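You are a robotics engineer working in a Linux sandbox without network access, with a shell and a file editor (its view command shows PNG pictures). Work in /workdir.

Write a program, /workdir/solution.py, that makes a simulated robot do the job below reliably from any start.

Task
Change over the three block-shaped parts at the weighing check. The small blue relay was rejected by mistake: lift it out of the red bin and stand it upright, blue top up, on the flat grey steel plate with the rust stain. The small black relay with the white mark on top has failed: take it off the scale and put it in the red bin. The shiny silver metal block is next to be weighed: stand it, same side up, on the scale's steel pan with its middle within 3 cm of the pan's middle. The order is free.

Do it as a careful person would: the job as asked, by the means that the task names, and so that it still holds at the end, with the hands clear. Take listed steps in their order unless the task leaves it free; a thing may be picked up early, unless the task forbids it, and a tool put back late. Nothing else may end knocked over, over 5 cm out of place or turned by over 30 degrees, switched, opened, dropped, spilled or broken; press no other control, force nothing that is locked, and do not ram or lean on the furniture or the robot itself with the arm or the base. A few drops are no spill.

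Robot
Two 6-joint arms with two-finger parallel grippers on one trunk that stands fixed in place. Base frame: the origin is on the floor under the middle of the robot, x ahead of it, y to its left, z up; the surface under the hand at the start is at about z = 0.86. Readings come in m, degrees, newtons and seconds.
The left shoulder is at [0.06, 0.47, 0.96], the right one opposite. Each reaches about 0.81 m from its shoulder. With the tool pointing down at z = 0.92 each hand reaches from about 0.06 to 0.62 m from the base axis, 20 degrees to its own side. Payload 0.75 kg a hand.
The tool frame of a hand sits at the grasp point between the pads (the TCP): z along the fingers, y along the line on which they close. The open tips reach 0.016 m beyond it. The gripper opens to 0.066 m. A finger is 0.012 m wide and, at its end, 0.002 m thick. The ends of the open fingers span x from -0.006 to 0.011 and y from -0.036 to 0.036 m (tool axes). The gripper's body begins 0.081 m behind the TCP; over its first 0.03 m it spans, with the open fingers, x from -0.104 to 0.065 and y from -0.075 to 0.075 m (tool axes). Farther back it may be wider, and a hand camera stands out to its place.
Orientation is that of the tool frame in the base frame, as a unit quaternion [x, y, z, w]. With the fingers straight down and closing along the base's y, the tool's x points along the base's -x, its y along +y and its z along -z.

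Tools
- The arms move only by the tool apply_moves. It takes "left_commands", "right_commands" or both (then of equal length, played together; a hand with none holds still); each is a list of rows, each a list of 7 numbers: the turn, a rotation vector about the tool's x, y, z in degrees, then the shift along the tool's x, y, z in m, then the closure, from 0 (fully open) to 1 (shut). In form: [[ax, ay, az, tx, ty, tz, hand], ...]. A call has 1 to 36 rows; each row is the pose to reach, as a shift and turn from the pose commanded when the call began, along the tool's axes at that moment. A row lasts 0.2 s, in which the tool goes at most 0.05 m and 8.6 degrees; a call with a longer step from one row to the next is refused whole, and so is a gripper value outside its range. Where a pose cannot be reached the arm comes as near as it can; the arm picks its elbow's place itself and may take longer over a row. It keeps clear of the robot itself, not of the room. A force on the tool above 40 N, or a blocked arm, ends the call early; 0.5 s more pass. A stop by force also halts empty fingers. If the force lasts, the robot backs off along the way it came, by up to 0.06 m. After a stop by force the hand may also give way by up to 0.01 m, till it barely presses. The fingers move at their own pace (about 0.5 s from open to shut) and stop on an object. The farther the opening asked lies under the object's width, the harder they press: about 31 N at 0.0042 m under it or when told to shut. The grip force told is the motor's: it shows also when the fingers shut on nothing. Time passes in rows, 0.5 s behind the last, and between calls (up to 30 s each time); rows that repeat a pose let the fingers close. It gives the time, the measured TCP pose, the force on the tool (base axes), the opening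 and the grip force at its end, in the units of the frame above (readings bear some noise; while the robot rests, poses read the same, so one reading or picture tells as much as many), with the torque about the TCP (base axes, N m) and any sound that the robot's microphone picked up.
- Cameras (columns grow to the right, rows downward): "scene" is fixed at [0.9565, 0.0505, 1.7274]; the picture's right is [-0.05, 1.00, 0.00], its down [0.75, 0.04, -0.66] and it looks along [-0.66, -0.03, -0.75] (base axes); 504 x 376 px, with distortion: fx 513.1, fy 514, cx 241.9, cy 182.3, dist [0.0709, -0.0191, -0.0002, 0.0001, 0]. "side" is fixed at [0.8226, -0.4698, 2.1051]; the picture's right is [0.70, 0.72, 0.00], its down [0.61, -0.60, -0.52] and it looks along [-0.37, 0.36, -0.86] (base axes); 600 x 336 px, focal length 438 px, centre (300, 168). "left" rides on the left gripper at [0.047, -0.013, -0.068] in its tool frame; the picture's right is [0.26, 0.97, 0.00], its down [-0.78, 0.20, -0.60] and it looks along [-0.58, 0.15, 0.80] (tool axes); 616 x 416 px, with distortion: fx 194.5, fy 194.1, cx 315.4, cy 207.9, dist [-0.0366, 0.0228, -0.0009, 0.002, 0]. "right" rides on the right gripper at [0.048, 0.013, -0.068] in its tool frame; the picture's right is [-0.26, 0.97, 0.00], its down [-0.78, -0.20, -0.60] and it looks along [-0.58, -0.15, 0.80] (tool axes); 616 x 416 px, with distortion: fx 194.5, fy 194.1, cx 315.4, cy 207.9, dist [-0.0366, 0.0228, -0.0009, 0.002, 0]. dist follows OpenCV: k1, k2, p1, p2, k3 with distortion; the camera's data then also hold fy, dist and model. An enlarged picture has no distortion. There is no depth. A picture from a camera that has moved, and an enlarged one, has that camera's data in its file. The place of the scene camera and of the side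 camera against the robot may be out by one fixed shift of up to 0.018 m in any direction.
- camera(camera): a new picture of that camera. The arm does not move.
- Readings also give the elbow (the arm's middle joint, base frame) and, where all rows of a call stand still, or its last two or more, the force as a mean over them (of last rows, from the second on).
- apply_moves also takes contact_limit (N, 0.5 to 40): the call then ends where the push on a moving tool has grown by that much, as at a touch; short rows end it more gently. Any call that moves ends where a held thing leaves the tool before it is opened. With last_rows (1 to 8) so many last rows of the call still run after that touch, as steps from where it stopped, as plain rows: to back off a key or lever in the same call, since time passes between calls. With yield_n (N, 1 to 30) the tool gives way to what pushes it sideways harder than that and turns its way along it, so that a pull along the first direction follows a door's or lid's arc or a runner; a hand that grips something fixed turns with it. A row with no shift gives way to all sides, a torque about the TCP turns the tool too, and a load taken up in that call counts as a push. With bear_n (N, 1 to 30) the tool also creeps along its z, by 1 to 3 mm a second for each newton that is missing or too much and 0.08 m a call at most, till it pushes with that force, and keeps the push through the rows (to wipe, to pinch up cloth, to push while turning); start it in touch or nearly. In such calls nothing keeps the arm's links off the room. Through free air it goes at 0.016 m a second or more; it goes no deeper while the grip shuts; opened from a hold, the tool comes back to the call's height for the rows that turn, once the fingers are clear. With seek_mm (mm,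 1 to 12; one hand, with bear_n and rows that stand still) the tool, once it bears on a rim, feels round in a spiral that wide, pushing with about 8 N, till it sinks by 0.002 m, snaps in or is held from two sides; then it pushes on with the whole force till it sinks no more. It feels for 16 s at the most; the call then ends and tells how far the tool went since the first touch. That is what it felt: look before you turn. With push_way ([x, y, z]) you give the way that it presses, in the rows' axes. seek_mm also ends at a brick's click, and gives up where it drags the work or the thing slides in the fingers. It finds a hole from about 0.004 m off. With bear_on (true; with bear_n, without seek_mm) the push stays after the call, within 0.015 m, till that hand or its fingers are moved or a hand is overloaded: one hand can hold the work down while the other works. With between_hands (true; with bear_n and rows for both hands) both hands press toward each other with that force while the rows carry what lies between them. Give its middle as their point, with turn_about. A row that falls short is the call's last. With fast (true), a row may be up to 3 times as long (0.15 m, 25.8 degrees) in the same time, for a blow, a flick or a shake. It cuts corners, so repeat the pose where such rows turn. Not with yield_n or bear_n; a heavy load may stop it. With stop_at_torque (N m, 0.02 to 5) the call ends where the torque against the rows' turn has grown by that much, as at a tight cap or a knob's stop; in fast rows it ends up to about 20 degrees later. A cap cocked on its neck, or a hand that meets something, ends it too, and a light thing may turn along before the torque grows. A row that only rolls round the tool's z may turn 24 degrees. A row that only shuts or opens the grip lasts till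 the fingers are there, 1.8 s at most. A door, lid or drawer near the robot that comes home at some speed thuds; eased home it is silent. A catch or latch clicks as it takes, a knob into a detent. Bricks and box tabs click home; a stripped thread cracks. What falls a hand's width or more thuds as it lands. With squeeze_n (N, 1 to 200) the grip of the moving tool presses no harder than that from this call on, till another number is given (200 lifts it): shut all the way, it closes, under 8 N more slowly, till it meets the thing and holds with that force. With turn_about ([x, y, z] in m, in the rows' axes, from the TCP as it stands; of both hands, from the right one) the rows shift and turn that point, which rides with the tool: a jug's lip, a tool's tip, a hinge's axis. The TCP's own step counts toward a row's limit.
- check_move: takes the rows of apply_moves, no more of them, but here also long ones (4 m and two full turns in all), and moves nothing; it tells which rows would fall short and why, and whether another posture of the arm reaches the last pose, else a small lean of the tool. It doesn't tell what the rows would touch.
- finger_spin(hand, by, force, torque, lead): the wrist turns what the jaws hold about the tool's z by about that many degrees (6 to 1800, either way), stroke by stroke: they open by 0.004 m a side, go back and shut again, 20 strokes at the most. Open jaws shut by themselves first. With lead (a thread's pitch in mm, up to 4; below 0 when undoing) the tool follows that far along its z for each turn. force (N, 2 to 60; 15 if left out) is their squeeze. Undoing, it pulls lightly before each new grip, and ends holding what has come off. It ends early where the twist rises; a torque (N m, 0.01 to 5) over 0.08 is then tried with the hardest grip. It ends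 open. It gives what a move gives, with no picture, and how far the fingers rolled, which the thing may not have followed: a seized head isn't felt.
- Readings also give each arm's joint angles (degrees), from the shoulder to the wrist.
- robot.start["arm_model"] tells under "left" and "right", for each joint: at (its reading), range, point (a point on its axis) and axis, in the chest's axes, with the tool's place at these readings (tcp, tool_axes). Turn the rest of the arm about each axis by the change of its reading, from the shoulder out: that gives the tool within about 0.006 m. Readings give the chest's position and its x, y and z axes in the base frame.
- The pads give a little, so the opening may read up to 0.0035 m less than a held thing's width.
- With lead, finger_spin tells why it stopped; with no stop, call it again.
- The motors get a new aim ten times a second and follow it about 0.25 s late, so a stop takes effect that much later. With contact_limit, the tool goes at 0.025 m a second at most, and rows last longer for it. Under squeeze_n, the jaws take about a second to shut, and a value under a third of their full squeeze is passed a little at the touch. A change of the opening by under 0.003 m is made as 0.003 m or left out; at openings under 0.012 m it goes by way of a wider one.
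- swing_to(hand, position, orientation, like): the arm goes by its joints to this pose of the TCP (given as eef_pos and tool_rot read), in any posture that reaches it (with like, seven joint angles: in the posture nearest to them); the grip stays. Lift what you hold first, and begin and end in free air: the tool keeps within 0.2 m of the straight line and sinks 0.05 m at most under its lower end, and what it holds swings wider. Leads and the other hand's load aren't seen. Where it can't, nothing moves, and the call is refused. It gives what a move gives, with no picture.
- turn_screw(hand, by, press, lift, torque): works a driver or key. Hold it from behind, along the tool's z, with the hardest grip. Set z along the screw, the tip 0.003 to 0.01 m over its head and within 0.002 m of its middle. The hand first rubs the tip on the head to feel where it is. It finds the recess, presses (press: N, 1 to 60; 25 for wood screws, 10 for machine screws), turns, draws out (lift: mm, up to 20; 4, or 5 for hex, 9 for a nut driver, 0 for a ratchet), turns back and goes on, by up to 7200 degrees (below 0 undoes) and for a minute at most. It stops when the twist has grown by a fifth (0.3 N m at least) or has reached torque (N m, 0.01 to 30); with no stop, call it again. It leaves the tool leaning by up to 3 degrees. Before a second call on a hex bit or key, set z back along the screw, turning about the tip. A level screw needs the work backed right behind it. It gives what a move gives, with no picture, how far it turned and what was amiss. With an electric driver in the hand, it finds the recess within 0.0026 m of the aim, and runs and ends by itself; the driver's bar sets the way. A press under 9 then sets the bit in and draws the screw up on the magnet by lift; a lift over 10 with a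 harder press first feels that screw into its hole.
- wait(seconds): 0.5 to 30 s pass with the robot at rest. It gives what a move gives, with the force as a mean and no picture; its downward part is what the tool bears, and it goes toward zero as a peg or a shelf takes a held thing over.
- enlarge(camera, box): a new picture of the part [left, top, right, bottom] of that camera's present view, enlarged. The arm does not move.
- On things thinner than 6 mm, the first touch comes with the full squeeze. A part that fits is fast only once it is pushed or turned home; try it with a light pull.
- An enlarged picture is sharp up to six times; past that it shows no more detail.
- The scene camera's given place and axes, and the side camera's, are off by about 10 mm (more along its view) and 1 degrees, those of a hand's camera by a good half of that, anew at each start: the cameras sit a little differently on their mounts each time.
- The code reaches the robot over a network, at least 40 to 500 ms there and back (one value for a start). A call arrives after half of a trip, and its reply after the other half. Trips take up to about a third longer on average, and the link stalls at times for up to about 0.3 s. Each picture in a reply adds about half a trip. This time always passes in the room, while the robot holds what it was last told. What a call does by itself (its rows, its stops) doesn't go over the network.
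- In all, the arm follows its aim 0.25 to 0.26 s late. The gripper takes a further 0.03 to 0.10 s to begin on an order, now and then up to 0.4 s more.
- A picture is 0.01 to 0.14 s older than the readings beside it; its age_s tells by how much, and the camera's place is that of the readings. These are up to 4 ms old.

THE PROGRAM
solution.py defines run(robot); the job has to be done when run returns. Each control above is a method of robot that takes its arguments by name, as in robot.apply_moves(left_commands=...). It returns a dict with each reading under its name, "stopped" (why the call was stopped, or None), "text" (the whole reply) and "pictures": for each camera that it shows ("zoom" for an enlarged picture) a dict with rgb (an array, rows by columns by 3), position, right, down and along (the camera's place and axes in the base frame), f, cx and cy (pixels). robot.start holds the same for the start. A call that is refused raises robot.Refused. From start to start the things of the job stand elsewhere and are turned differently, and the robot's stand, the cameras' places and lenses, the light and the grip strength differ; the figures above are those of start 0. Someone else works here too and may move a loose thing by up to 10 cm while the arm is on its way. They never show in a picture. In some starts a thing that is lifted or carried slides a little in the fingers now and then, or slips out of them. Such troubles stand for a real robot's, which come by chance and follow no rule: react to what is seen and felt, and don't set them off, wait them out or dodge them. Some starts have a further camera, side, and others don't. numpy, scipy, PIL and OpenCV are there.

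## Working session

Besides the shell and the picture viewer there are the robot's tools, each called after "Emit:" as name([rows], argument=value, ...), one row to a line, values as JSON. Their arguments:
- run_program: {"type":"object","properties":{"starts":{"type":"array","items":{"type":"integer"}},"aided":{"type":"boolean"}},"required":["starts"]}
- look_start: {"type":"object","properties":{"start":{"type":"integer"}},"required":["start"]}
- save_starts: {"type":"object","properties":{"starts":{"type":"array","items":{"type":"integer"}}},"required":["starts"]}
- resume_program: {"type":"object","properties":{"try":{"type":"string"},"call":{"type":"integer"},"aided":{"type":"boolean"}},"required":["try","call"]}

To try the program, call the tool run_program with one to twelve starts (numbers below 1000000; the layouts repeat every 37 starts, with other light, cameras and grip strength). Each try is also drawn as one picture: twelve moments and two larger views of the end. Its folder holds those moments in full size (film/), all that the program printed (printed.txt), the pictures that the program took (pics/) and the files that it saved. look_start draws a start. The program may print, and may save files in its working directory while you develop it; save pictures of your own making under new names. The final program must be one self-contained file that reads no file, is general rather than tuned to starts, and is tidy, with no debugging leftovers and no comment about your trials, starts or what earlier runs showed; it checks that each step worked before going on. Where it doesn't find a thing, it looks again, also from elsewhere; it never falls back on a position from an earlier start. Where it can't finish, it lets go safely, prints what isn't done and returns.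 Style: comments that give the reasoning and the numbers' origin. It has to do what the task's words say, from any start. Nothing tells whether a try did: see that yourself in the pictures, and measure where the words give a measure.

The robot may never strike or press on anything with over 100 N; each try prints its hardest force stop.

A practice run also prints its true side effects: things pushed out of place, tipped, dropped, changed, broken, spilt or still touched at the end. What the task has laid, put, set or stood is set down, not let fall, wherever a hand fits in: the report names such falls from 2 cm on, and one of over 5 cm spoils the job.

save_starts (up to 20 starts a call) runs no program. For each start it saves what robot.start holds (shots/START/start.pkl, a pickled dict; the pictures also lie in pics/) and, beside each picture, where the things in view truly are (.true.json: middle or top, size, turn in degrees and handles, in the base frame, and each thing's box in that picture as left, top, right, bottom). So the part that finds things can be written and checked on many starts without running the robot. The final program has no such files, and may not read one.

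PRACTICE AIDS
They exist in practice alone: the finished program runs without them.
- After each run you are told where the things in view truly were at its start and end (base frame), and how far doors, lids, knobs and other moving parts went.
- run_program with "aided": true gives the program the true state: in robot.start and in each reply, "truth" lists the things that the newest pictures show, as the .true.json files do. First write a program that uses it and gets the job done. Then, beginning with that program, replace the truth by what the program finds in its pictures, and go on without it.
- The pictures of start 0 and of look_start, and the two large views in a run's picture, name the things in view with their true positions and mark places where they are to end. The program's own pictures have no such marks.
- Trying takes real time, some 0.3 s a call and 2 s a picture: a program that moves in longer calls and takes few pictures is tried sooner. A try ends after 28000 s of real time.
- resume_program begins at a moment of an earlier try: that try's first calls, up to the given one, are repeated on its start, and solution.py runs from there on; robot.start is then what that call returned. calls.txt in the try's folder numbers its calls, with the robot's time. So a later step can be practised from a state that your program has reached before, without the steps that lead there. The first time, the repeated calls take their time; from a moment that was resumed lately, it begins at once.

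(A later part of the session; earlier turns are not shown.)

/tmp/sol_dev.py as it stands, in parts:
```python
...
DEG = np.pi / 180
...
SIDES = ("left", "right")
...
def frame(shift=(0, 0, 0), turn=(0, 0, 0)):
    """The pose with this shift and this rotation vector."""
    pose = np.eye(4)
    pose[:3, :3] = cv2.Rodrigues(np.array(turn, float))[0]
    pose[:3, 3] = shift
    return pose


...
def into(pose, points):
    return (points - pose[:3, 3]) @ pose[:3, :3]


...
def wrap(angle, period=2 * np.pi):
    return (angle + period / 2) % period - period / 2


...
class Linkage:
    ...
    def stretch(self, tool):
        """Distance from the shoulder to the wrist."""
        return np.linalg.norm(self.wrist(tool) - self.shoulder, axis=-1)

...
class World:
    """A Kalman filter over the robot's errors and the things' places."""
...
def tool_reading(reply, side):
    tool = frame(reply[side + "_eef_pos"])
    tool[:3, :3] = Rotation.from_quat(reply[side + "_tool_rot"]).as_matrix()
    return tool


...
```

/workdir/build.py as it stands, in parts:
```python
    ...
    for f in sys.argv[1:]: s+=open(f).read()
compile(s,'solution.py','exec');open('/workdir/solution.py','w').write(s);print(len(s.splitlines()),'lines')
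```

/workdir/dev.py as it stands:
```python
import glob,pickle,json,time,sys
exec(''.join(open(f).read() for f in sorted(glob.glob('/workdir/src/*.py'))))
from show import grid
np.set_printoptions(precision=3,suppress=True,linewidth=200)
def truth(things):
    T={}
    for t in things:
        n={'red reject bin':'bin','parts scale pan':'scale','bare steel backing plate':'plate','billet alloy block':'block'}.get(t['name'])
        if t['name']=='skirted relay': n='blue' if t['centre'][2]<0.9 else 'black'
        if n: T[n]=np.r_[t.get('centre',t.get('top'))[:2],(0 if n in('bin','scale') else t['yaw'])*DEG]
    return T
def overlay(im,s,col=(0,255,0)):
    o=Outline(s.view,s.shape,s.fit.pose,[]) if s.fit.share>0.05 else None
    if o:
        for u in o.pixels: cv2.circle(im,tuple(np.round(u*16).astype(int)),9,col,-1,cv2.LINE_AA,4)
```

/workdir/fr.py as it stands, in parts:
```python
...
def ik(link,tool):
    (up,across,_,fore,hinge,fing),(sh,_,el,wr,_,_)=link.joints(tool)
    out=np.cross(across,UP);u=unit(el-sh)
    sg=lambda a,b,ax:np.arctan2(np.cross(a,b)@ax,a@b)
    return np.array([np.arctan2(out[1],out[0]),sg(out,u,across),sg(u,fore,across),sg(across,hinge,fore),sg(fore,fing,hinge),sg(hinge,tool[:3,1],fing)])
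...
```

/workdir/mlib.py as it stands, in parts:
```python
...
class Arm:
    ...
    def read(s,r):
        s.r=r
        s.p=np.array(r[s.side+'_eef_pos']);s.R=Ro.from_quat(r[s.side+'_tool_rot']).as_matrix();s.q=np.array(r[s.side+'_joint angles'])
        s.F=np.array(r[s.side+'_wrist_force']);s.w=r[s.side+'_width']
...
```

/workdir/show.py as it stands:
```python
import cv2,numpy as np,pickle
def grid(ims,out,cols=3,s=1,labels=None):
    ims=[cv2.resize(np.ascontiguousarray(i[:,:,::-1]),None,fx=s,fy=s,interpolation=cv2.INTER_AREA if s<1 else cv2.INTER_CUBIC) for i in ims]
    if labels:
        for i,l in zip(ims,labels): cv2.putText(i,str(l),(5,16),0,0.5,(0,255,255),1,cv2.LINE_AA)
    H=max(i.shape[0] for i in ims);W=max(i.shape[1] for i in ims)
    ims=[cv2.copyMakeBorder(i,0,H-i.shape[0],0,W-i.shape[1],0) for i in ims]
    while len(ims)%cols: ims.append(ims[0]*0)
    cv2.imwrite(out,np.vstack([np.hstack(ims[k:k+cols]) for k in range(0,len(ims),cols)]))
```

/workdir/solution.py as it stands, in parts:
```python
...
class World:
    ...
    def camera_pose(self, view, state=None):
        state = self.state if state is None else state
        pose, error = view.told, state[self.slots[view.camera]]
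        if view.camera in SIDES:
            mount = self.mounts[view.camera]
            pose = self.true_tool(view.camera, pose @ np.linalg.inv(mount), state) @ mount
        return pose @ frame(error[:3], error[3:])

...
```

```bash
cd /workdir; python3 - <<'E'
import numpy as np
np.set_printoptions(precision=2,suppress=True,linewidth=200)
D=np.load('fric.npy');d=D[(D[:,0]==42)&(D[:,1]==0)]
for r in d[(d[:,2]>140)&(d[:,2]<193)]: print(int(r[2]),'L%d n%d'%(r[3],r[29]),'dq',r[5:7],r[8],'lag',r[11:13],r[14].round(2),'lever',r[17:19],'st %.3f z %.3f'%(r[30],r[31]))
E
```

```text
141 L0 n8 dq [-13.18  44.56] -56.46235958297876 lag [-1.65 -0.1 ] 0.13 lever [0.39 0.39] st 0.370 z 1.033
142 L0 n2 dq [-0.04  0.21] -0.10547703921346242 lag [-1.61 -0.31] 0.23 lever [0.39 0.39] st 0.369 z 1.032
143 L0 n3 dq [-0.04  4.67] -5.385525757988174 lag [-0.39 -0.02] 0.01 lever [0.39 0.38] st 0.349 z 1.013
144 L0 n3 dq [3.   4.78] -5.869182668459405 lag [ 0.03 -0.36] 0.17 lever [0.39 0.37] st 0.328 z 0.975
145 L0 n2 dq [2.55 1.87] -3.332704053078268 lag [-0.29 -0.05] 0.18 lever [0.39 0.36] st 0.320 z 0.953
147 L0 n3 dq [3.03 2.57] -4.339875464183024 lag [-0.24  0.22] 0.22 lever [0.39 0.34] st 0.308 z 0.927
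148 L0 n3 dq [3.95 2.5 ] -3.3250441757321525 lag [-0.4  0.3] 0.01 lever [0.39 0.32] st 0.297 z 0.898
149 L0 n1 dq [1.24 0.77] -1.082661758726405 lag [-0.43  0.26] -0.16 lever [0.39 0.31] st 0.293 z 0.889
151 L0 n3 dq [-4.5  -2.08] 3.7469547054503742 lag [-1.92 -0.74] 0.8 lever [0.38 0.33] st 0.303 z 0.915
152 L0 n3 dq [-5.81 -5.38] 6.910834576914852 lag [-1.76 -0.9 ] 0.8 lever [0.39 0.37] st 0.327 z 0.972
153 L0 n3 dq [-3.83 -5.03] 6.818183702153449 lag [-1.33 -1.1 ] 0.76 lever [0.39 0.39] st 0.349 z 1.016
154 L0 n2 dq [-1.47 -3.92] 4.70051485287735 lag [-1.17 -1.22] 0.69 lever [0.39 0.39] st 0.366 z 1.042
155 L0 n9 dq [ 15.31 -45.31] 57.79066512240141 lag [ 0.33 -1.66] 1.03 lever [0.37 0.29] st 0.524 z 1.140
162 L0 n8 dq [-13.12  43.73] -55.09578475621075 lag [-1.64  0.18] -0.18 lever [0.39 0.38] st 0.373 z 1.035
163 L0 n2 dq [-0.04  0.3 ] -0.24216506212449854 lag [-1.6  -0.12] 0.06 lever [0.39 0.38] st 0.372 z 1.034
164 L0 n3 dq [-0.02  4.43] -4.936964770509324 lag [-0.51 -0.08] 0.06 lever [0.38 0.38] st 0.353 z 1.015
165 L0 n3 dq [2.5 3.9] -5.062164315226095 lag [-0.06 -0.11] 0.31 lever [0.39 0.37] st 0.336 z 0.984
166 L0 n3 dq [3.16 3.04] -3.926089269811075 lag [-0.36  0.24] -0.07 lever [0.39 0.35] st 0.322 z 0.953
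168 L0 n3 dq [2.87 3.15] -5.012507746531152 lag [-0.21 -0.  ] 0.23 lever [0.39 0.34] st 0.308 z 0.926
169 L0 n3 dq [3.51 2.28] -3.6834504882558323 lag [ 0.01 -0.11] 0.05 lever [0.39 0.32] st 0.298 z 0.899
170 L0 n1 dq [1.82 0.57] -1.1544616689333551 lag [-0.23 -0.1 ] -0.13 lever [0.39 0.31] st 0.295 z 0.888
172 L2 n2 dq [0.09 0.11] -0.24904357751332998 lag [-0.33 -0.22] 0.12 lever [0.39 0.31] st 0.294 z 0.887
173 L2 n3 dq [-4.24 -2.52] 4.85260374573055 lag [-2.17 -0.83] 0.16 lever [0.38 0.33] st 0.306 z 0.913
174 L2 n3 dq [-6.19 -4.98] 5.736159371835851 lag [-2.1  -1.15] 0.47 lever [0.39 0.37] st 0.328 z 0.970
175 L2 n6 dq [ 11.84 -16.78] -2.8765475662349225 lag [-0.41 -1.24] -0.03 lever [0.48 0.39] st 0.399 z 0.982
176 L2 n6 dq [ 15.91 -21.29] 1.8703954171718267 lag [-0.44 -1.47] 0.77 lever [0.57 0.41] st 0.476 z 0.971
177 L2 n6 dq [ 17.63 -29.46] 10.607392723601553 lag [-0.27 -1.96] 0.74 lever [0.65 0.42] st 0.556 z 0.970
178 L2 n3 dq [ 12.19 -21.63] 6.724032085251184 lag [-0.32 -1.84] 0.38 lever [0.7  0.43] st 0.591 z 0.971
179 L2 n1 dq [ 0.05 -0.03] -0.1320073285360972 lag [-1.22 -0.23] -0.5 lever [0.7  0.43] st 0.591 z 0.971
181 L2 n2 dq [-0.7   7.72] -6.031785829640377 lag [-2.55 -0.92] 0.31 lever [0.7  0.43] st 0.581 z 0.936
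182 L2 n1 dq [ 0.01 -0.11] 0.09697255805290357 lag [-3.53 -0.73] -0.11 lever [0.7  0.43] st 0.581 z 0.936
183 L2 n1 dq [-0.9   2.14] -2.475679647463951 lag [-3.73 -0.27] -0.35 lever [0.7  0.43] st 0.578 z 0.937
184 L2 n1 dq [-0.24  0.32] 0.015558239899079026 lag [-3.6 -0.4] -0.43 lever [0.7  0.43] st 0.577 z 0.937
185 L2 n1 dq [ 0.07 -0.11] -0.10509572612298754 lag [-3.62 -0.35] -0.39 lever [0.7  0.43] st 0.578 z 0.937
186 L2 n1 dq [-0.35  0.78] -0.5901116367373225 lag [-3.27 -1.18] 0.31 lever [0.7  0.43] st 0.576 z 0.937
187 L2 n1 dq [-0.02 -0.02] 0.04126349213812039 lag [-2.95 -1.81] 0.85 lever [0.7  0.43] st 0.576 z 0.937
190 L0 n2 dq [ 0.04 -0.07] -0.039788283818449816 lag [-0.04  0.07] 0.04 lever [0.7  0.44] st 0.572 z 0.935
191 L0 n3 dq [-0.01 -3.99] 5.79112465160707 lag [-0.99 -1.61] 0.87 lever [0.7  0.43] st 0.579 z 0.952
192 L0 n2 dq [ 0.22 -7.51] 6.064968514475971 lag [-0.96 -3.  ] 1.65 lever [0.7  0.44] st 0.589 z 0.992
```

```bash
cd /workdir; cat > sl.py <<'E'
from dev import *
np.set_printoptions(precision=0)
# slides: part's middle in the frame of the tool's reading while held
for run in sorted(sum([glob.glob(f'runs/{a}*') for a in sys.argv[1:]],[])):
    if not glob.glob(run+'/log.pkl'): continue
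    S,LOG,OV=pickle.load(open(run+'/log.pkl','rb'));seq=[];out=[]
    def flush():
        if len(seq)>2:
            P=np.array([s[1] for s in seq])*1000;d=np.diff(P,axis=0);k=np.linalg.norm(d,axis=1).argmax()
            out.append('%s%d-%d %.0fs tot%s max%s@%d'%(seq[0][2][:2],seq[0][0],seq[-1][0],seq[-1][3]-seq[0][3],P[-1]-P[0],d[k],seq[k+1][0]))
        seq.clear()
    for c,n,k,r,p in LOG:
        if n!='apply_moves' or 'truth' not in r: continue
        s='left' if 'left_commands' in k else 'right';t=tool_reading(r,s)
        th=r['truth'];th=th['things'] if isinstance(th,dict) else th
        if r[s+'_grasp_force']>3 and r[s+'_width']>0.015:
            near=[x for x in th if ('relay' in x['name'] or 'billet' in x['name']) and np.linalg.norm(np.array(x['centre'])-t[:3,3])<0.04]
            if near: seq.append((c,into(t,np.array(near[0]['centre'])),near[0]['name'],r['time_s']))
        else: flush()
    print(run[5:],' | '.join(out))
E
python3 sl.py 006 009 010
```

```text
006_start0 sk23-42 25s tot[-1. -1.  0.] max[-1. -0.  1.]@29 | sk68-87 26s tot[ 1.  1. -2.] max[1. 1. 0.]@82 | sk137-154 21s tot[-1. -0.  0.] max[-0. -1. -1.]@146 | bi180-196 20s tot[0. 1. 0.] max[-1.  1. -0.]@185
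009_start11 sk22-40 28s tot[-8. -5.  1.] max[-4. -1.  0.]@30 | sk58-70 20s tot[ 3. -1.  1.] max[ 2. -0. -1.]@61 | sk92-109 24s tot[ 1.  3. -1.] max[1. 2. 0.]@98 | bi144-155 16s tot[-7.  3.  0.] max[-4.  3.  1.]@148 | bi178-191 20s tot[-3.  4. -3.] max[-1.  2. -1.]@182
009_start12 sk23-41 31s tot[-0. -2.  1.] max[-2.  1. -0.]@33 | sk58-69 20s tot[-1.  1. -1.] max[ 1. -0. -1.]@59 | sk88-103 26s tot[-0.  2.  0.] max[-1. -0. -1.]@92 | bi122-137 26s tot[ 1. -1. -1.] max[ 1.  1. -0.]@136 | bi158-169 18s tot[ 1. -0.  0.] max[ 0. -1.  1.]@162
009_start19 sk21-39 31s tot[14.  1.  2.] max[5. 0. 0.]@28 | sk58-70 21s tot[-1.  1.  8.] max[-1. -0.  7.]@62 | sk90-109 29s tot[-2. -3.  2.] max[-0. -0.  3.]@93 | bi129-144 25s tot[ 3.  3. -3.] max[ 1.  2. -3.]@136
009_start3 sk23-38 25s tot[-4. -6.  0.] max[-2. -4.  1.]@29 | sk62-74 22s tot[1. 2. 1.] max[-1.  0.  1.]@63 | sk96-111 26s tot[7. 8. 7.] max[1. 3. 4.]@102 | bi133-148 24s tot[ 1.  1. -1.] max[ 0.  1. -0.]@139
010_start38 sk23-42 31s tot[14.  2.  1.] max[ 5.  1. -0.]@31 | sk61-75 24s tot[-8. -3. -0.] max[-2.  0.  0.]@66 | sk96-111 24s tot[-1. -3.  4.] max[-1. -2.  2.]@102 | bi131-146 24s tot[-3. -4.  0.] max[-2. -2. -1.]@138
010_start39 sk23-39 24s tot[-1. -0.  0.] max[-1. -1.  0.]@30 | sk58-71 21s tot[-1. -0.  1.] max[-0.  1.  1.]@65 | sk92-105 20s tot[ 1.  1. -0.] max[0. 2. 0.]@96 | bi130-144 20s tot[ 3. -2.  6.] max[ 2. -2.  2.]@135
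010_start41 sk22-40 35s tot[-3.  1. -2.] max[-1.  1. -1.]@29 | sk67-81 26s tot[ 4. -1. -1.] max[ 1. -1.  0.]@70 | sk102-119 30s tot[1. 1. 1.] max[-0. -1.  1.]@108 | bi141-163 40s tot[-6.  8. -0.] max[-2.  2. -1.]@157
010_start42 sk22-37 26s tot[-1. -1. -1.] max[1. 1. 1.]@30 | sk62-74 24s tot[-2.  1.  1.] max[-1. -0.  1.]@65 | sk95-111 28s tot[1. 1. 1.] max[-0.  1.  1.]@104 | bi172-189 27s tot[-1.  0. -2.] max[-1.  1.  0.]@188 | bi220-232 20s tot[ 1.  2. -1.] max[ 0.  1. -1.]@223
010_start43 sk21-37 28s tot[ 2.  2. -1.] max[ 1.  2. -1.]@27 | sk55-71 29s tot[-0.  0. -1.] max[ 1. -0.  1.]@70 | sk95-105 19s tot[-2. -2.  0.] max[-1. -2. -0.]@97 | bi126-130 6s tot[ 1.  0. -0.] max[ 1. -0.  0.]@130 | bi157-179 40s tot[ 2. -2. -1.] max[ 2. -1. -0.]@169
010_start44 sk22-41 31s tot[11. -3.  2.] max[2. 5. 0.]@27 | sk61-72 20s tot[-4. -1. -0.] max[-1.  0. -1.]@64 | sk93-110 26s tot[-4. -2.  1.] max[-1.  1.  1.]@100 | sk139-150 16s tot[0. 0. 0.] max[-1.  1. -0.]@148 | bi247-269 31s tot[7. 2. 2.] max[2. 1. 1.]@259
010_start45 sk22-37 26s tot[-0. -1.  3.] max[ 1. -0.  3.]@33 | sk57-69 22s tot[ 7.  1. -1.] max[ 3. -1. -0.]@60 | sk90-106 27s tot[-0.  2.  8.] max[-1.  0.  3.]@91 | bi129-143 25s tot[-2. -4. 13.] max[ 4.  1. 11.]@130
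010_start52 sk22-38 24s tot[-0. -0. -0.] max[-0. -1.  1.]@28 | sk57-67 18s tot[-3.  1. -1.] max[-0. -1. -1.]@62 | sk86-101 23s tot[-1.  2. -1.] max[-2.  1.  0.]@90 | bi121-131 17s tot[-2.  1.  0.] max[-2.  1. -1.]@125 | bi155-174 26s tot[ 2. -2.  1.] max[ 1. -1. -1.]@165
```

```bash
cd /workdir; cat > mkexp.py <<'E'
import sys,pickle,glob,json
# mkexp.py RUN first last squeeze dz : replays logged calls with changes
run=glob.glob(f'runs/{sys.argv[1]}*')[0];S,LOG,OV=pickle.load(open(run+'/log.pkl','rb'))
a,b,sq=int(sys.argv[2]),int(sys.argv[3]),float(sys.argv[4])
calls=[(n,k) for c,n,k,r,p in LOG if a<=c<=b and n=='apply_moves']
if sq: calls[0][1]['squeeze_n']=sq
open('solution.py','w').write('CALLS=%r\n'%calls+'''
def run(robot):
    for n,k in CALLS:
        r=getattr(robot,n)(**k);s='left' if 'left_commands' in k else 'right'
        t=r['truth'];t=t['things'] if isinstance(t,dict) else t
        print(r['time_s'],r[s+'_eef_pos'],r[s+'_width'],r[s+'_grasp_force'],[(x['centre'],x['yaw'],x['tilt']) for x in t if 'billet' in x['name']],r['stopped'],[l for l in r['text'].split('\\n') if 'hud' in l or 'ound' in l])
        if r['stopped']: break
    r=robot.wait(seconds=1);t=r['truth'];t=t['things'] if isinstance(t,dict) else t
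    print([(x['centre'],x['yaw'],x['tilt']) for x in t if 'billet' in x['name']])
''')
E
python3 mkexp.py 010_start43 126 131 10
```

```text
(no output)
```

Emit:
resume_program(try="010_start43", call=125, aided=true)

```text
start 43: the program ran to its end; ended at 221 s after 7 calls; force stops 0; side effects: billet block is still touched; picture: runs/013_start43/film.png
truly, at the start (base frame, m): skirted relay middle [0.45, 0.15, 0.887], turned -90.0 degrees; bare steel backing plate middle [0.302, 0.34, 0.865], turned -28.0 degrees; skirted relay middle [0.34, -0.21, 0.933], turned -171.0 degrees; red reject bin middle [0.49, 0.15, 0.922], turned -90.0 degrees; billet alloy block middle [0.248, 0.089, 0.883], turned 65.0 degrees; parts scale pan top [0.445, -0.16, 0.91], turned -180.0 degrees; scale tare key middle [0.265, -0.27, 0.894], slid to -0.0 (shut 0.0, open 0.002); scale power key middle [0.265, -0.22, 0.894], slid to -0.0 (shut 0.0, open 0.002); parts scale middle [0.41, -0.16, 0.885], turned -180.0 degrees
truly, at the end (base frame, m): skirted relay middle [0.304, 0.342, 0.893], turned -91.0 degrees; bare steel backing plate middle [0.302, 0.34, 0.865], turned -28.0 degrees; skirted relay middle [0.46, 0.148, 0.887], turned -90.0 degrees; red reject bin middle [0.49, 0.15, 0.922], turned -90.0 degrees; billet alloy block middle [0.355, -0.051, 0.972], turned 29.0 degrees; parts scale pan top [0.445, -0.16, 0.91], turned 180.0 degrees; parts scale middle [0.41, -0.16, 0.885], turned 180.0 degrees; scale power key middle [0.265, -0.22, 0.894], slid to -0.0 (shut 0.0, open 0.002); scale tare key middle [0.265, -0.27, 0.894], slid to -0.0 (shut 0.0, open 0.002); wire brush middle [0.3, 0.65, 0.88], turned -90.0 degrees; sponge middle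 [0.535, 0.56, 0.876]; intake tube middle [0.716, -0.281, 0.911], turned -90.0 degrees; degreaser spray bottle trigger middle [0.535, 0.757, 1.085], turned to -0.0 degrees (shut 0.0, open 20.0); machined pump bracket middle [0.731, 0.098, 0.871], turned -90.0 degrees; degreaser spray bottle middle [0.535, 0.72, 0.995], turned -90.0 degrees; hose clamp middle [0.787, -0.067, 0.866], turned -90.0 degrees
truly, parts that move: scale tare key slides from 0 (shut) to 2 (open) mm: -0 at the start, -0 to -0 on the way, -0 at the end; scale power key slides from 0 (shut) to 2 (open) mm: -0 at the start, -0 to -0 on the way, -0 at the end; degreaser spray bottle trigger turns from 0 (shut) to 20 (open) degrees: -0 at the start, -0 to -0 on the way, -0 at the end
210.6 [0.2501, 0.0936, 0.8832] 0.0543 9.7 [([0.249, 0.089, 0.883], 65.0, 0)] None []
212.1 [0.2491, 0.0901, 0.8998] 0.0543 9.9 [([0.247, 0.085, 0.9], 65.0, 2)] None []
213.6 [0.2514, 0.0962, 0.9571] 0.0543 9.3 [([0.249, 0.091, 0.957], 65.0, 1)] None []
214.6 [0.2521, 0.0958, 0.9657] 0.0543 9.3 [([0.25, 0.09, 0.966], 64.0, 1)] None []
216.7 [0.3068, 0.0273, 0.9717] 0.0543 9.4 [([0.304, 0.022, 0.971], 47.0, 2)] None []
218.9 [0.3593, -0.0468, 0.973] 0.0543 9.6 [([0.355, -0.051, 0.972], 29.0, 3)] None []
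[([0.355, -0.051, 0.972], 29.0, 3)]
```

```bash
cd /workdir; python3 mkexp.py 010_start43 126 131 10; python3 - <<'E'
s=open('/workdir/solution.py').read()
s=s.replace("def run(robot):","CALLS+=[CALLS[-1],('apply_moves',{'right_commands':[[0,0,0,0,0,0,1.0]]*15})]\ndef run(robot):")
open('/workdir/solution.py','w').write(s)
E
```

```text
(no output)
```

Emit:
resume_program(try="010_start43", call=125, aided=true)

```text
start 43: the program ran to its end; ended at 227 s after 9 calls; force stops 0; side effects: billet block is still touched; picture: runs/014_start43/film.png
truly, at the start (base frame, m): skirted relay middle [0.45, 0.15, 0.887], turned -90.0 degrees; bare steel backing plate middle [0.302, 0.34, 0.865], turned -28.0 degrees; skirted relay middle [0.34, -0.21, 0.933], turned -171.0 degrees; red reject bin middle [0.49, 0.15, 0.922], turned -90.0 degrees; billet alloy block middle [0.248, 0.089, 0.883], turned 65.0 degrees; parts scale pan top [0.445, -0.16, 0.91], turned -180.0 degrees; scale tare key middle [0.265, -0.27, 0.894], slid to -0.0 (shut 0.0, open 0.002); scale power key middle [0.265, -0.22, 0.894], slid to -0.0 (shut 0.0, open 0.002); parts scale middle [0.41, -0.16, 0.885], turned -180.0 degrees
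truly, at the end (base frame, m): skirted relay middle [0.304, 0.342, 0.893], turned -91.0 degrees; bare steel backing plate middle [0.302, 0.34, 0.865], turned -28.0 degrees; skirted relay middle [0.46, 0.148, 0.887], turned -90.0 degrees; red reject bin middle [0.49, 0.15, 0.922], turned -90.0 degrees; billet alloy block middle [0.382, -0.133, 0.97], turned 11.0 degrees; parts scale pan top [0.445, -0.16, 0.91], turned 180.0 degrees; parts scale middle [0.41, -0.16, 0.885], turned 180.0 degrees; scale power key middle [0.265, -0.22, 0.894], slid to -0.0 (shut 0.0, open 0.002); scale tare key middle [0.265, -0.27, 0.894], slid to -0.0 (shut 0.0, open 0.002); wire brush middle [0.3, 0.65, 0.88], turned -90.0 degrees; intake tube middle [0.716, -0.281, 0.911], turned -90.0 degrees; sponge middle [0.535, 0.56, 0.876]; degreaser spray bottle trigger middle [0.535, 0.757, 1.085], turned to -0.0 degrees (shut 0.0, open 20.0); hose clamp middle [0.787, -0.067, 0.866], turned -90.0 degrees; hose clamp middle [0.793, -0.062, 0.879], turned -90.0 degrees; degreaser spray bottle middle [0.535, 0.72, 0.995], turned -90.0 degrees
truly, parts that move: scale tare key slides from 0 (shut) to 2 (open) mm: -0 at the start, -0 to -0 on the way, -0 at the end; scale power key slides from 0 (shut) to 2 (open) mm: -0 at the start, -0 to -0 on the way, -0 at the end; degreaser spray bottle trigger turns from 0 (shut) to 20 (open) degrees: -0 at the start, -0 to -0 on the way, -0 at the end
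210.6 [0.2502, 0.0937, 0.8832] 0.0543 9.6 [([0.249, 0.089, 0.883], 65.0, 0)] None []
212.1 [0.2489, 0.0901, 0.8995] 0.0543 10.1 [([0.247, 0.085, 0.9], 65.0, 2)] None []
213.6 [0.2512, 0.0964, 0.9571] 0.0543 9.6 [([0.249, 0.091, 0.957], 65.0, 1)] None []
214.6 [0.2521, 0.0958, 0.9656] 0.0543 9.7 [([0.25, 0.09, 0.966], 64.0, 1)] None []
216.7 [0.3069, 0.0271, 0.9718] 0.0543 9.5 [([0.303, 0.022, 0.968], 46.0, 1)] None []
218.8 [0.3595, -0.0462, 0.9731] 0.0543 9.7 [([0.355, -0.05, 0.969], 29.0, 1)] None []
220.9 [0.3871, -0.1296, 0.9746] 0.0543 9.5 [([0.382, -0.132, 0.97], 11.0, 2)] None []
224.8 [0.387, -0.1307, 0.9749] 0.0543 10.0 [([0.382, -0.133, 0.97], 11.0, 2)] None []
[([0.382, -0.133, 0.97], 11.0, 2)]
```

```bash
cd /workdir; cat > fr3.py <<'E'
import numpy as np
np.set_printoptions(precision=2,suppress=True,linewidth=200)
D=np.load('fric.npy');key=D[:,0]*2+D[:,1];keys=np.unique(key)
for j in (0,1,2,3,4,5):
  for sg in (1,-1):
    for lo,hi in ((0,0.55),(0.55,0.575),(0.575,1)):
        m=(sg*D[:,4+j]>0.4)&(sg*D[:,23+j]>=0)&(D[:,30]>lo)&(D[:,30]<hi);d=D[m]
        if len(d)<30: continue
        speed=np.abs(d[:,4+j])/d[:,29];lev=d[:,16+j]
        X=np.c_[np.ones(len(d)),lev,d[:,22],(d[:,3]==2)*lev,speed,d[:,29]==1]
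        y=d[:,10+j];w=np.linalg.lstsq(X,y,rcond=None)[0];r=y-X@w
        r2=r.copy()
        for k in keys:
            mm=key[m]==k
            if mm.any(): r2[mm]-=r[mm].mean()
        if j in(1,2) or lo==0: print('j',j,'%+d'%sg,lo,len(d),'mean %.2f sd %.2f -> %.2f -> %.2f'%(y.mean(),y.std(),r.std(),r2.std()),w)
E
python3 fr3.py
```

```text
j 0 +1 0 203 mean 0.10 sd 0.25 -> 0.25 -> 0.22 [ 0.09  0.   -0.03  0.    0.    0.16]
j 0 -1 0 166 mean -0.20 sd 0.31 -> 0.31 -> 0.26 [-0.23 -0.    0.41  0.    0.   -0.06]
j 1 +1 0 407 mean 0.17 sd 0.43 -> 0.39 -> 0.35 [ 0.72 -0.96 -1.12 -0.66  0.02 -0.02]
j 1 +1 0.55 84 mean 0.04 sd 0.50 -> 0.46 -> 0.31 [ 0.41  1.31 -5.47 -0.47  0.03  0.24]
j 1 +1 0.575 105 mean 0.07 sd 0.49 -> 0.48 -> 0.36 [ 0.36  0.57 -2.81 -0.42  0.04  0.09]
j 1 -1 0 348 mean -1.74 sd 0.62 -> 0.37 -> 0.34 [-1.3  -0.56 -3.85 -1.08  0.06  0.  ]
j 1 -1 0.55 61 mean -2.25 sd 0.51 -> 0.40 -> 0.36 [-0.61 -2.07 -2.69 -0.36  0.01 -0.07]
j 1 -1 0.575 47 mean -2.61 sd 0.65 -> 0.55 -> 0.46 [-4.13  2.93  1.27 -0.82 -0.31 -0.01]
j 2 +1 0 545 mean 0.18 sd 0.45 -> 0.44 -> 0.40 [ 0.75 -1.82  0.1  -0.44  0.01 -0.04]
j 2 +1 0.55 124 mean 0.12 sd 0.69 -> 0.66 -> 0.46 [-0.78  1.52  1.   -0.73  0.12 -0.05]
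j 2 +1 0.575 71 mean -0.36 sd 1.11 -> 0.98 -> 0.73 [  1.26 -10.3    6.07  -0.37   0.28   0.13]
j 2 -1 0 394 mean -0.97 sd 0.49 -> 0.48 -> 0.45 [-0.85 -0.03  0.67 -0.74 -0.1   0.1 ]
j 2 -1 0.55 160 mean -1.08 sd 0.71 -> 0.70 -> 0.63 [-0.92  0.33 -1.19  0.15 -0.   -0.18]
j 2 -1 0.575 131 mean -1.23 sd 1.12 -> 1.09 -> 0.90 [ 0.79 -4.65 -1.    0.13 -0.07 -0.23]
j 3 +1 0 257 mean 0.24 sd 0.37 -> 0.36 -> 0.31 [ 0.2  -2.62  0.59  5.58 -0.03 -0.17]
j 3 -1 0 223 mean -0.00 sd 0.34 -> 0.32 -> 0.29 [-0.01 -0.19  0.65 -1.16 -0.08 -0.01]
j 4 +1 0 364 mean 0.37 sd 0.37 -> 0.36 -> 0.34 [ 0.25 -0.36 -0.45 -0.61  0.1  -0.03]
j 4 -1 0 519 mean -0.26 sd 0.33 -> 0.32 -> 0.29 [-0.11 -1.19 -0.65  1.24 -0.04  0.05]
j 5 +1 0 310 mean 0.15 sd 0.33 -> 0.32 -> 0.30 [0.04 0.   0.56 0.   0.02 0.06]
j 5 -1 0 357 mean -0.21 sd 0.38 -> 0.37 -> 0.35 [-0.21  0.    0.19 -0.   -0.02  0.18]
```

```bash
cd /workdir; cat > fr4.py <<'E'
from dev import *
from fr import ik
np.set_printoptions(precision=2)
run=glob.glob(f'runs/{sys.argv[1]}*')[0];S,LOG,OV=pickle.load(open(run+'/log.pkl','rb'));W=World(S)
for s in SIDES:
    A=[];B=[]
    for c,n,k,r,p in LOG:
        if n=='apply_moves' and s+'_commands' in k: A.append(ik(W.links[s],tool_reading(r,s))/DEG);B.append(np.array(r[s+'_joint angles'])[[0,1,3,4,5,6]])
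    A=np.array(A);B=np.array(B)
    for j in range(6):
        w=np.polyfit(B[:,j],A[:,j],1);print(s,j,w,(A[:,j]-np.polyval(w,B[:,j])).std().round(3))
s='left';cmd=tool_reading(S,s)
for c,n,k,r,p in LOG:
    if n=='apply_moves' and s+'_commands' in k:
        row=np.array(k[s+'_commands'][-1]);cmd=cmd@frame(row[3:6],row[:3]*DEG);t=tool_reading(r,s)
        if r['stopped'] or 'bear_n' in k: cmd=t
        q=ik(W.links[s],t)/DEG
        if c<45: print(c,len(k[s+'_commands']),q.round(1),wrap(ik(W.links[s],cmd)/DEG-q,360),'%.3f'%W.links[s].stretch(t),'B' if 'bear_n' in k else '')
E
python3 fr4.py 010_start42
```

```text
left 0 [-1. -0.] 0.045
left 1 [  1.   -78.77] 0.049
left 2 [  1.  -11.2] 0.07
left 3 [-1.   -0.02] 0.087
left 4 [ 1.   -0.06] 0.082
left 5 [-1.   -0.05] 0.092
right 0 [ 1.   -0.01] 0.036
right 1 [  1.   -78.77] 0.059
right 2 [  1.   -11.32] 0.094
right 3 [ 1.   -0.02] 0.063
right 4 [ 1.   -0.03] 0.091
right 5 [1.   0.05] 0.062
1 3 [-47.1 -75.9  61.2   0.1 104.7 -46.9] [-0.05  0.56 -0.05 -0.09 -0.43 -0.3 ] 0.521 
11 10 [-39.8 -59.8  51.2   2.9 101.6  18.3] [ 0.2   0.2   0.1   0.15 -0.53  0.32] 0.546 
12 5 [-36.7 -50.4  42.2   4.8 101.8  50.9] [ 0.19  0.32 -0.25  0.17 -0.14  0.31] 0.565 
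13 2 [-36.7 -50.3  42.1   4.9 101.7  51. ] [ 0.17  0.18 -0.08  0.07 -0.04  0.19] 0.565 
14 3 [-36.8 -50.4  48.5   5.   95.9  50.7] [ 0.2  -0.35 -0.07 -0.12  0.03  0.03] 0.552 
15 3 [-36.7 -50.4  53.3   5.   91.3  50.3] [ 0.22 -0.96  0.53 -0.36 -0.53 -0.12] 0.541 
16 3 [-36.5 -50.6  58.3   4.1  85.8  50. ] [-0.02 -0.88  0.6   0.27 -0.45 -0.29] 0.529 
18 3 [-36.6 -50.6  62.5   4.5  80.8  49.4] [-0.17  0.09  0.48  0.33 -0.42 -0.22] 0.518 
19 3 [-37.1 -48.2  65.6   5.4  76.1  48.6] [-0.02  0.31  0.46  0.03 -0.33 -0.05] 0.509 
20 1 [-37.1 -47.8  66.9   5.3  74.2  48.7] [ 0.02  0.64  0.08 -0.04  0.02 -0.11] 0.505 
22 2 [-37.1 -47.5  67.    5.4  74.4  48.6] [ 0.05  0.36  0.02 -0.08 -0.11 -0.06] 0.505 
23 3 [-37.1 -47.4  62.9   5.3  80.9  49. ] [ 0.08 -2.17 -0.1  -0.11 -0.    0.05] 0.517 
24 3 [-37.  -51.1  56.7   5.   88.1  49.7] [ 0.03 -1.78 -0.73  0.06  0.37 -0.01] 0.533 
25 3 [-37.1 -51.4  48.6   5.1  96.1  50.2] [ 0.02 -1.46 -0.76  0.16  0.54  0.06] 0.552 
26 2 [-37.1 -51.3  42.4   5.4 102.1  50.7] [-0.   -0.73 -0.76  0.03  0.43  0.04] 0.565 
27 6 [-36.1 -69.8  71.1   4.7  92.9  45.3] [-0.03 -1.44  0.26  0.14  0.01 -0.57] 0.493 
28 6 [-34.9 -87.3  91.4   4.4  89.7  39.6] [ 0.17 -1.08  0.33  0.21 -0.11 -0.32] 0.423 
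29 2 [-33.9 -92.6  97.3   4.3  89.4  38.7] [ 0.04 -0.84  0.27  0.29 -0.16 -0.47] 0.400 
30 3 [-33.8 -92.8 102.    4.4  84.   38.3] [-0.11  0.    0.29  0.24 -0.16 -0.5 ] 0.381 
31 3 [-33.7 -91.3 106.3   4.4  78.5  38. ] [-0.35  0.63  0.24  0.28 -0.1  -0.54] 0.364 
32 3 [-34.  -88.8 109.9   4.5  73.2  37.1] [-0.34  0.61  0.32  0.33 -0.32 -0.12] 0.348 
33 3 [-34.3 -86.6 113.4   4.9  67.3  37.1] [-0.09  0.75  0.35  0.13 -0.26 -0.15] 0.333 
35 3 [-34.  -84.  116.4   4.7  62.2  37.3] [-0.05  0.83  0.37  0.14 -0.23 -0.3 ] 0.319 
36 15 [-34.1 -82.5 117.6   4.8  59.4  36.9] [0. 0. 0. 0. 0. 0.] 0.314 B
37 15 [-34.1 -82.5 117.6   4.8  59.4  37. ] [0. 0. 0. 0. 0. 0.] 0.314 B
38 2 [-33.9 -82.5 117.6   4.5  59.4  37.3] [-0.15  0.02 -0.01  0.25  0.   -0.38] 0.314 
39 3 [-34.1 -84.9 114.1   4.7  67.5  37.5] [-0.01 -1.76 -0.56 -0.17  0.15  0.03] 0.330 
40 2 [-34.  -88.7 110.1   4.1  73.1  38.2] [ 0.06 -1.57 -0.62 -0.07 -0.08 -0.03] 0.347 
42 3 [-33.9 -90.8 104.    3.8  81.2  38.9] [-0.02 -1.52 -0.62  0.08 -0.01 -0.29] 0.373 
43 3 [-34.1 -91.7  97.4   4.1  89.1  38.5] [ 0.09 -1.76 -0.69 -0.09  0.06  0.31] 0.400 
44 10 [-17.3 -97.4  85.6   1.6 103.2  -1.1] [ 0.33 -1.47 -0.67 -0.38  0.12 -0.17] 0.444 
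```

```bash
cd /workdir; cat > mvd.py <<'E'
from dev import *
np.set_printoptions(precision=0)
# things that moved while no hand held anything near them
def named(th):
    out={}
    rel=[x for x in th if x['name']=='skirted relay']
    for x in th:
        if x['name']!='skirted relay' and 'centre' in x and any(k in x['name'] for k in('billet','plate','bin','parts scale')): out[x['name'][:10]]=x
    return out,rel
for run in sorted(sum([glob.glob(f'runs/{a}*') for a in sys.argv[1:]],[])):
    if not glob.glob(run+'/log.pkl'): continue
    S,LOG,OV=pickle.load(open(run+'/log.pkl','rb'));last={};out=[];rels=[];T={s:tool_reading(S,s)[:3,3] for s in SIDES};held=0
    for c,n,k,r,p in LOG:
        if 'truth' not in r: continue
        th=r['truth'];th=th['things'] if isinstance(th,dict) else th;o,rel=named(th)
        if n=='apply_moves': T={s:tool_reading(r,s)[:3,3] for s in SIDES}
        for x in rel:
            if len(rels)<2 and all(np.linalg.norm(np.array(x['centre'])-q)>0.01 for q in rels): rels.append(np.array(x['centre']))
        if len(rel)==2 and len(rels)==2:
            P=np.array([x['centre'] for x in rel]);perm=(0,1) if np.linalg.norm(P-rels,axis=1).min()<=np.linalg.norm(P[::-1]-rels,axis=1).min() else (1,0)
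            for i in (0,1): o['rel%d'%i]=rel[perm[i]];rels[i]=P[perm[i]]
        for nme,x in o.items():
            P=np.array(x['centre'])
            if nme in last and np.linalg.norm(P-last[nme])>0.004:
                d=min(np.linalg.norm(P-t) for t in T.values())
                if d>0.025: out.append('%s@%d %s->%s d%.0f'%(nme,c,last[nme]*1000,(P-last[nme])*1000,d*1000))
            last[nme]=P
    print(run[5:],' | '.join(out))
E
python3 mvd.py 006 009 010
```

```text
006_start0 rel1@54 [ 361. -171.  933.]->[70.  1.  0.] d104 | rel1@55 [ 431. -170.  933.]->[12.  0.  0.] d105 | rel1@88 [265. 120. 893.]->[ -1.  24. -19.] d28
009_start11 billet all@121 [322. 162. 883.]->[-24.   4.   0.] d83 | billet all@122 [298. 166. 883.]->[-31.   6.   0.] d89
009_start12 
009_start19 
009_start3 rel1@49 [ 373. -246.  933.]->[-1. -6.  0.] d85 | rel1@50 [ 372. -252.  933.]->[ -8. -45.   0.] d88
010_start38 
010_start39 
010_start41 rel1@52 [387. -67. 933.]->[-40. -72.   0.] d118
010_start42 rel1@49 [ 349. -219.  933.]->[64.  6.  0.] d93 | rel1@50 [ 413. -213.  933.]->[34.  3.  0.] d119
010_start43 billet all@131 [303.  22. 971.]->[ 31.  87. -88.] d168
010_start44 
010_start45 
010_start52 
```

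```bash
cd /workdir; cat > rp.py <<'E'
import sys,pickle,glob,cv2,os,numpy as np
# replays a logged run through the run's own program (or the current one); extra code may hook in
def load(name,current=False):
    run=os.path.abspath(glob.glob(f'/workdir/runs/{name}*')[0]);S,LOG,OV=pickle.load(open(run+'/log.pkl','rb'))
    os.makedirs('/tmp/rp%d'%os.getpid(),exist_ok=True);os.chdir('/tmp/rp%d'%os.getpid())
    G={};exec(open('/workdir/solution.py' if current else run+'/solution.py').read(),G)
    class End(BaseException): pass
    class Fake:
        start=S;i=0;stop=10**9
        class Refused(Exception): pass
        def __getattr__(s,n):
            def g(**k):
                if s.i>=min(len(LOG),s.stop): raise End
                c,m,kk,r,p=LOG[s.i];s.i+=1;assert m==n,(c,m,n)
                return dict(r,pictures={a:{c:(cv2.imdecode(d,1) if c=='rgb' else d) for c,d in b.items()} for a,b in p.items()})
            return g
    return G,Fake(),End,LOG
E
cat > r1.py <<'E'
from rp import *
G,R,End,LOG=load(sys.argv[1]);R.stop=int(sys.argv[2]);np.set_printoptions(precision=1,suppress=True,linewidth=200)
W=G['World'];acc=W.accept
def accept(w,th,s,afresh):
    a=w.camera_pose(s.view);P=w.covariance.copy();x=w.state.copy();acc(w,th,s,afresh);b=w.camera_pose(s.view);d=w.state-x
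    chi=d@np.linalg.solve(P,d) if not afresh else -1
    if R.i>=int(sys.argv[3]): print(R.i,s.view.camera,th.name,'m%.2f s%.2f'%(s.fit.match,s.fit.share),'cam shift',(b-a)[:3,3]*1000,'chi %.1f'%chi)
W.accept=accept
try: G['run'](R)
except End: pass
E
OMP_NUM_THREADS=1 python3 r1.py 010_start44 130 8
```

```text
8 right red bin m0.83 s0.28 cam shift [-6.4  2.8  3.2] chi 1.3
8 right scale m0.82 s0.80 cam shift [-0.5 -3.4  5. ] chi 4.8
8 left steel plate m0.65 s1.00 cam shift [ 0.1 -0.1 -0.3] chi -1.0
8 scene steel plate m0.66 s0.86 cam shift [-13.2  16.3  10.1] chi 21.2
8 side steel plate m0.81 s0.90 cam shift [-0.2 -0.1  0.1] chi 0.1
8 scene blue relay m0.85 s1.00 cam shift [ 0.  0. -0.] chi -1.0
8 left blue relay m0.86 s1.00 cam shift [-0.4  0.8  0.7] chi 10.6
8 side blue relay m0.90 s1.00 cam shift [-0.3 -0.   0.2] chi 1.3
8 scene black relay m0.82 s1.00 cam shift [-0. -0.  0.] chi -1.0
8 right black relay m0.89 s1.00 cam shift [ 1.7 -1.7 -0. ] chi 5.8
8 side black relay m0.69 s1.00 cam shift [-0.8 -0.1  0.4] chi 0.5
8 right silver block m0.48 s1.00 cam shift [ 0.1 -0.2  0.2] chi -1.0
8 left silver block m0.55 s1.00 cam shift [ 0.7 -0.4 -0.1] chi 14.2
8 scene silver block m0.61 s0.86 cam shift [-0.5  1.4 -1. ] chi 6.2
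8 side silver block m0.61 s1.00 cam shift [-3.4  0.7 -0.3] chi 6.7
17 left red bin m0.83 s0.23 cam shift [-6.6 -5.3  1.1] chi 5.3
17 left blue relay m0.83 s1.00 cam shift [-0.3  0.5 -0.8] chi -1.0
21 left blue relay m0.72 s0.98 cam shift [-0.6  0.5 -1.6] chi 1.1
37 left steel plate m0.82 s0.55 cam shift [ 1.4 -0.2  0.8] chi 1.3
45 left scale m0.56 s0.45 cam shift [ 0.1 -0.3  0.7] chi 2.0
45 left steel plate m0.81 s0.86 cam shift [-0.4  0.4 -0.5] chi 0.5
45 left blue relay m0.84 s1.00 cam shift [-0. -0. -0.] chi 0.0
55 right red bin m0.78 s0.55 cam shift [-0.5 -1.1 -0.4] chi 0.6
55 right scale m0.86 s0.65 cam shift [ 0.2 -0.8 -1.5] chi 1.3
55 right black relay m0.90 s1.00 cam shift [-0.  -0.8 -0.3] chi 1.0
60 right red bin m0.92 s0.29 cam shift [-0.2  0.2  0.2] chi 0.5
60 right scale m0.84 s0.40 cam shift [ 0.   0.1 -0.9] chi 2.4
60 right black relay m0.82 s0.94 cam shift [-0.1  0.2 -0.3] chi 0.6
69 right steel plate m0.44 s0.64 cam shift [ 0.8 -0.5 -1.2] chi 0.4
76 right red bin m0.81 s0.44 cam shift [-3.3  1.5  0.1] chi 1.8
76 right steel plate m0.54 s1.00 cam shift [ 0.1 -0.7  0.4] chi 1.0
76 right black relay m0.88 s1.00 cam shift [ 0.   0.1 -0.1] chi 0.0
88 left scale m0.75 s0.40 cam shift [ 2.1  1.6 -2.1] chi 0.7
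88 left black relay m0.78 s1.00 cam shift [ 3.1 -0.4 -2.1] chi 4.7
92 left scale m0.67 s0.33 cam shift [0.4 0.2 0.2] chi 0.3
92 left black relay m0.60 s0.93 cam shift [ 0.3  0.3 -0.1] chi 0.2
114 left scale m0.92 s0.25 cam shift [-0.8 -2.2  5.7] chi 7.5
114 left black relay m0.85 s1.00 cam shift [ 0.8 -1.2 -3.6] chi 1.8
the black relay is not standing where it was set down; trying again
123 scene red bin m0.68 s1.00 cam shift [ 0.  -1.4 -0.8] chi 0.9
123 scene scale m0.94 s1.00 cam shift [-0.2 -0.1  0.1] chi 0.0
123 side red bin m0.80 s0.85 cam shift [-0.3 -0.4  0.1] chi 0.2
123 side scale m0.94 s1.00 cam shift [ 0.  -0.   0.1] chi 0.1
124 left red bin m0.92 s0.77 cam shift [ 1.6  3.3 -1.3] chi 6.2
124 left steel plate m0.64 s1.00 cam shift [-0.3 -0.8  1. ] chi 2.7
125 right red bin m0.86 s0.29 cam shift [0.6 0.1 1. ] chi 0.3
125 right scale m0.86 s0.73 cam shift [ 0.1 -0.5  0.8] chi 1.4
125 side black relay m0.89 s1.00 cam shift [ 0. -0.  0.] chi -1.0
125 left black relay m0.87 s0.60 cam shift [-0.1  0.2 -0.2] chi 3.2
125 scene black relay m0.87 s1.00 cam shift [ 0.3  0.3 -0.1] chi 1.2
```

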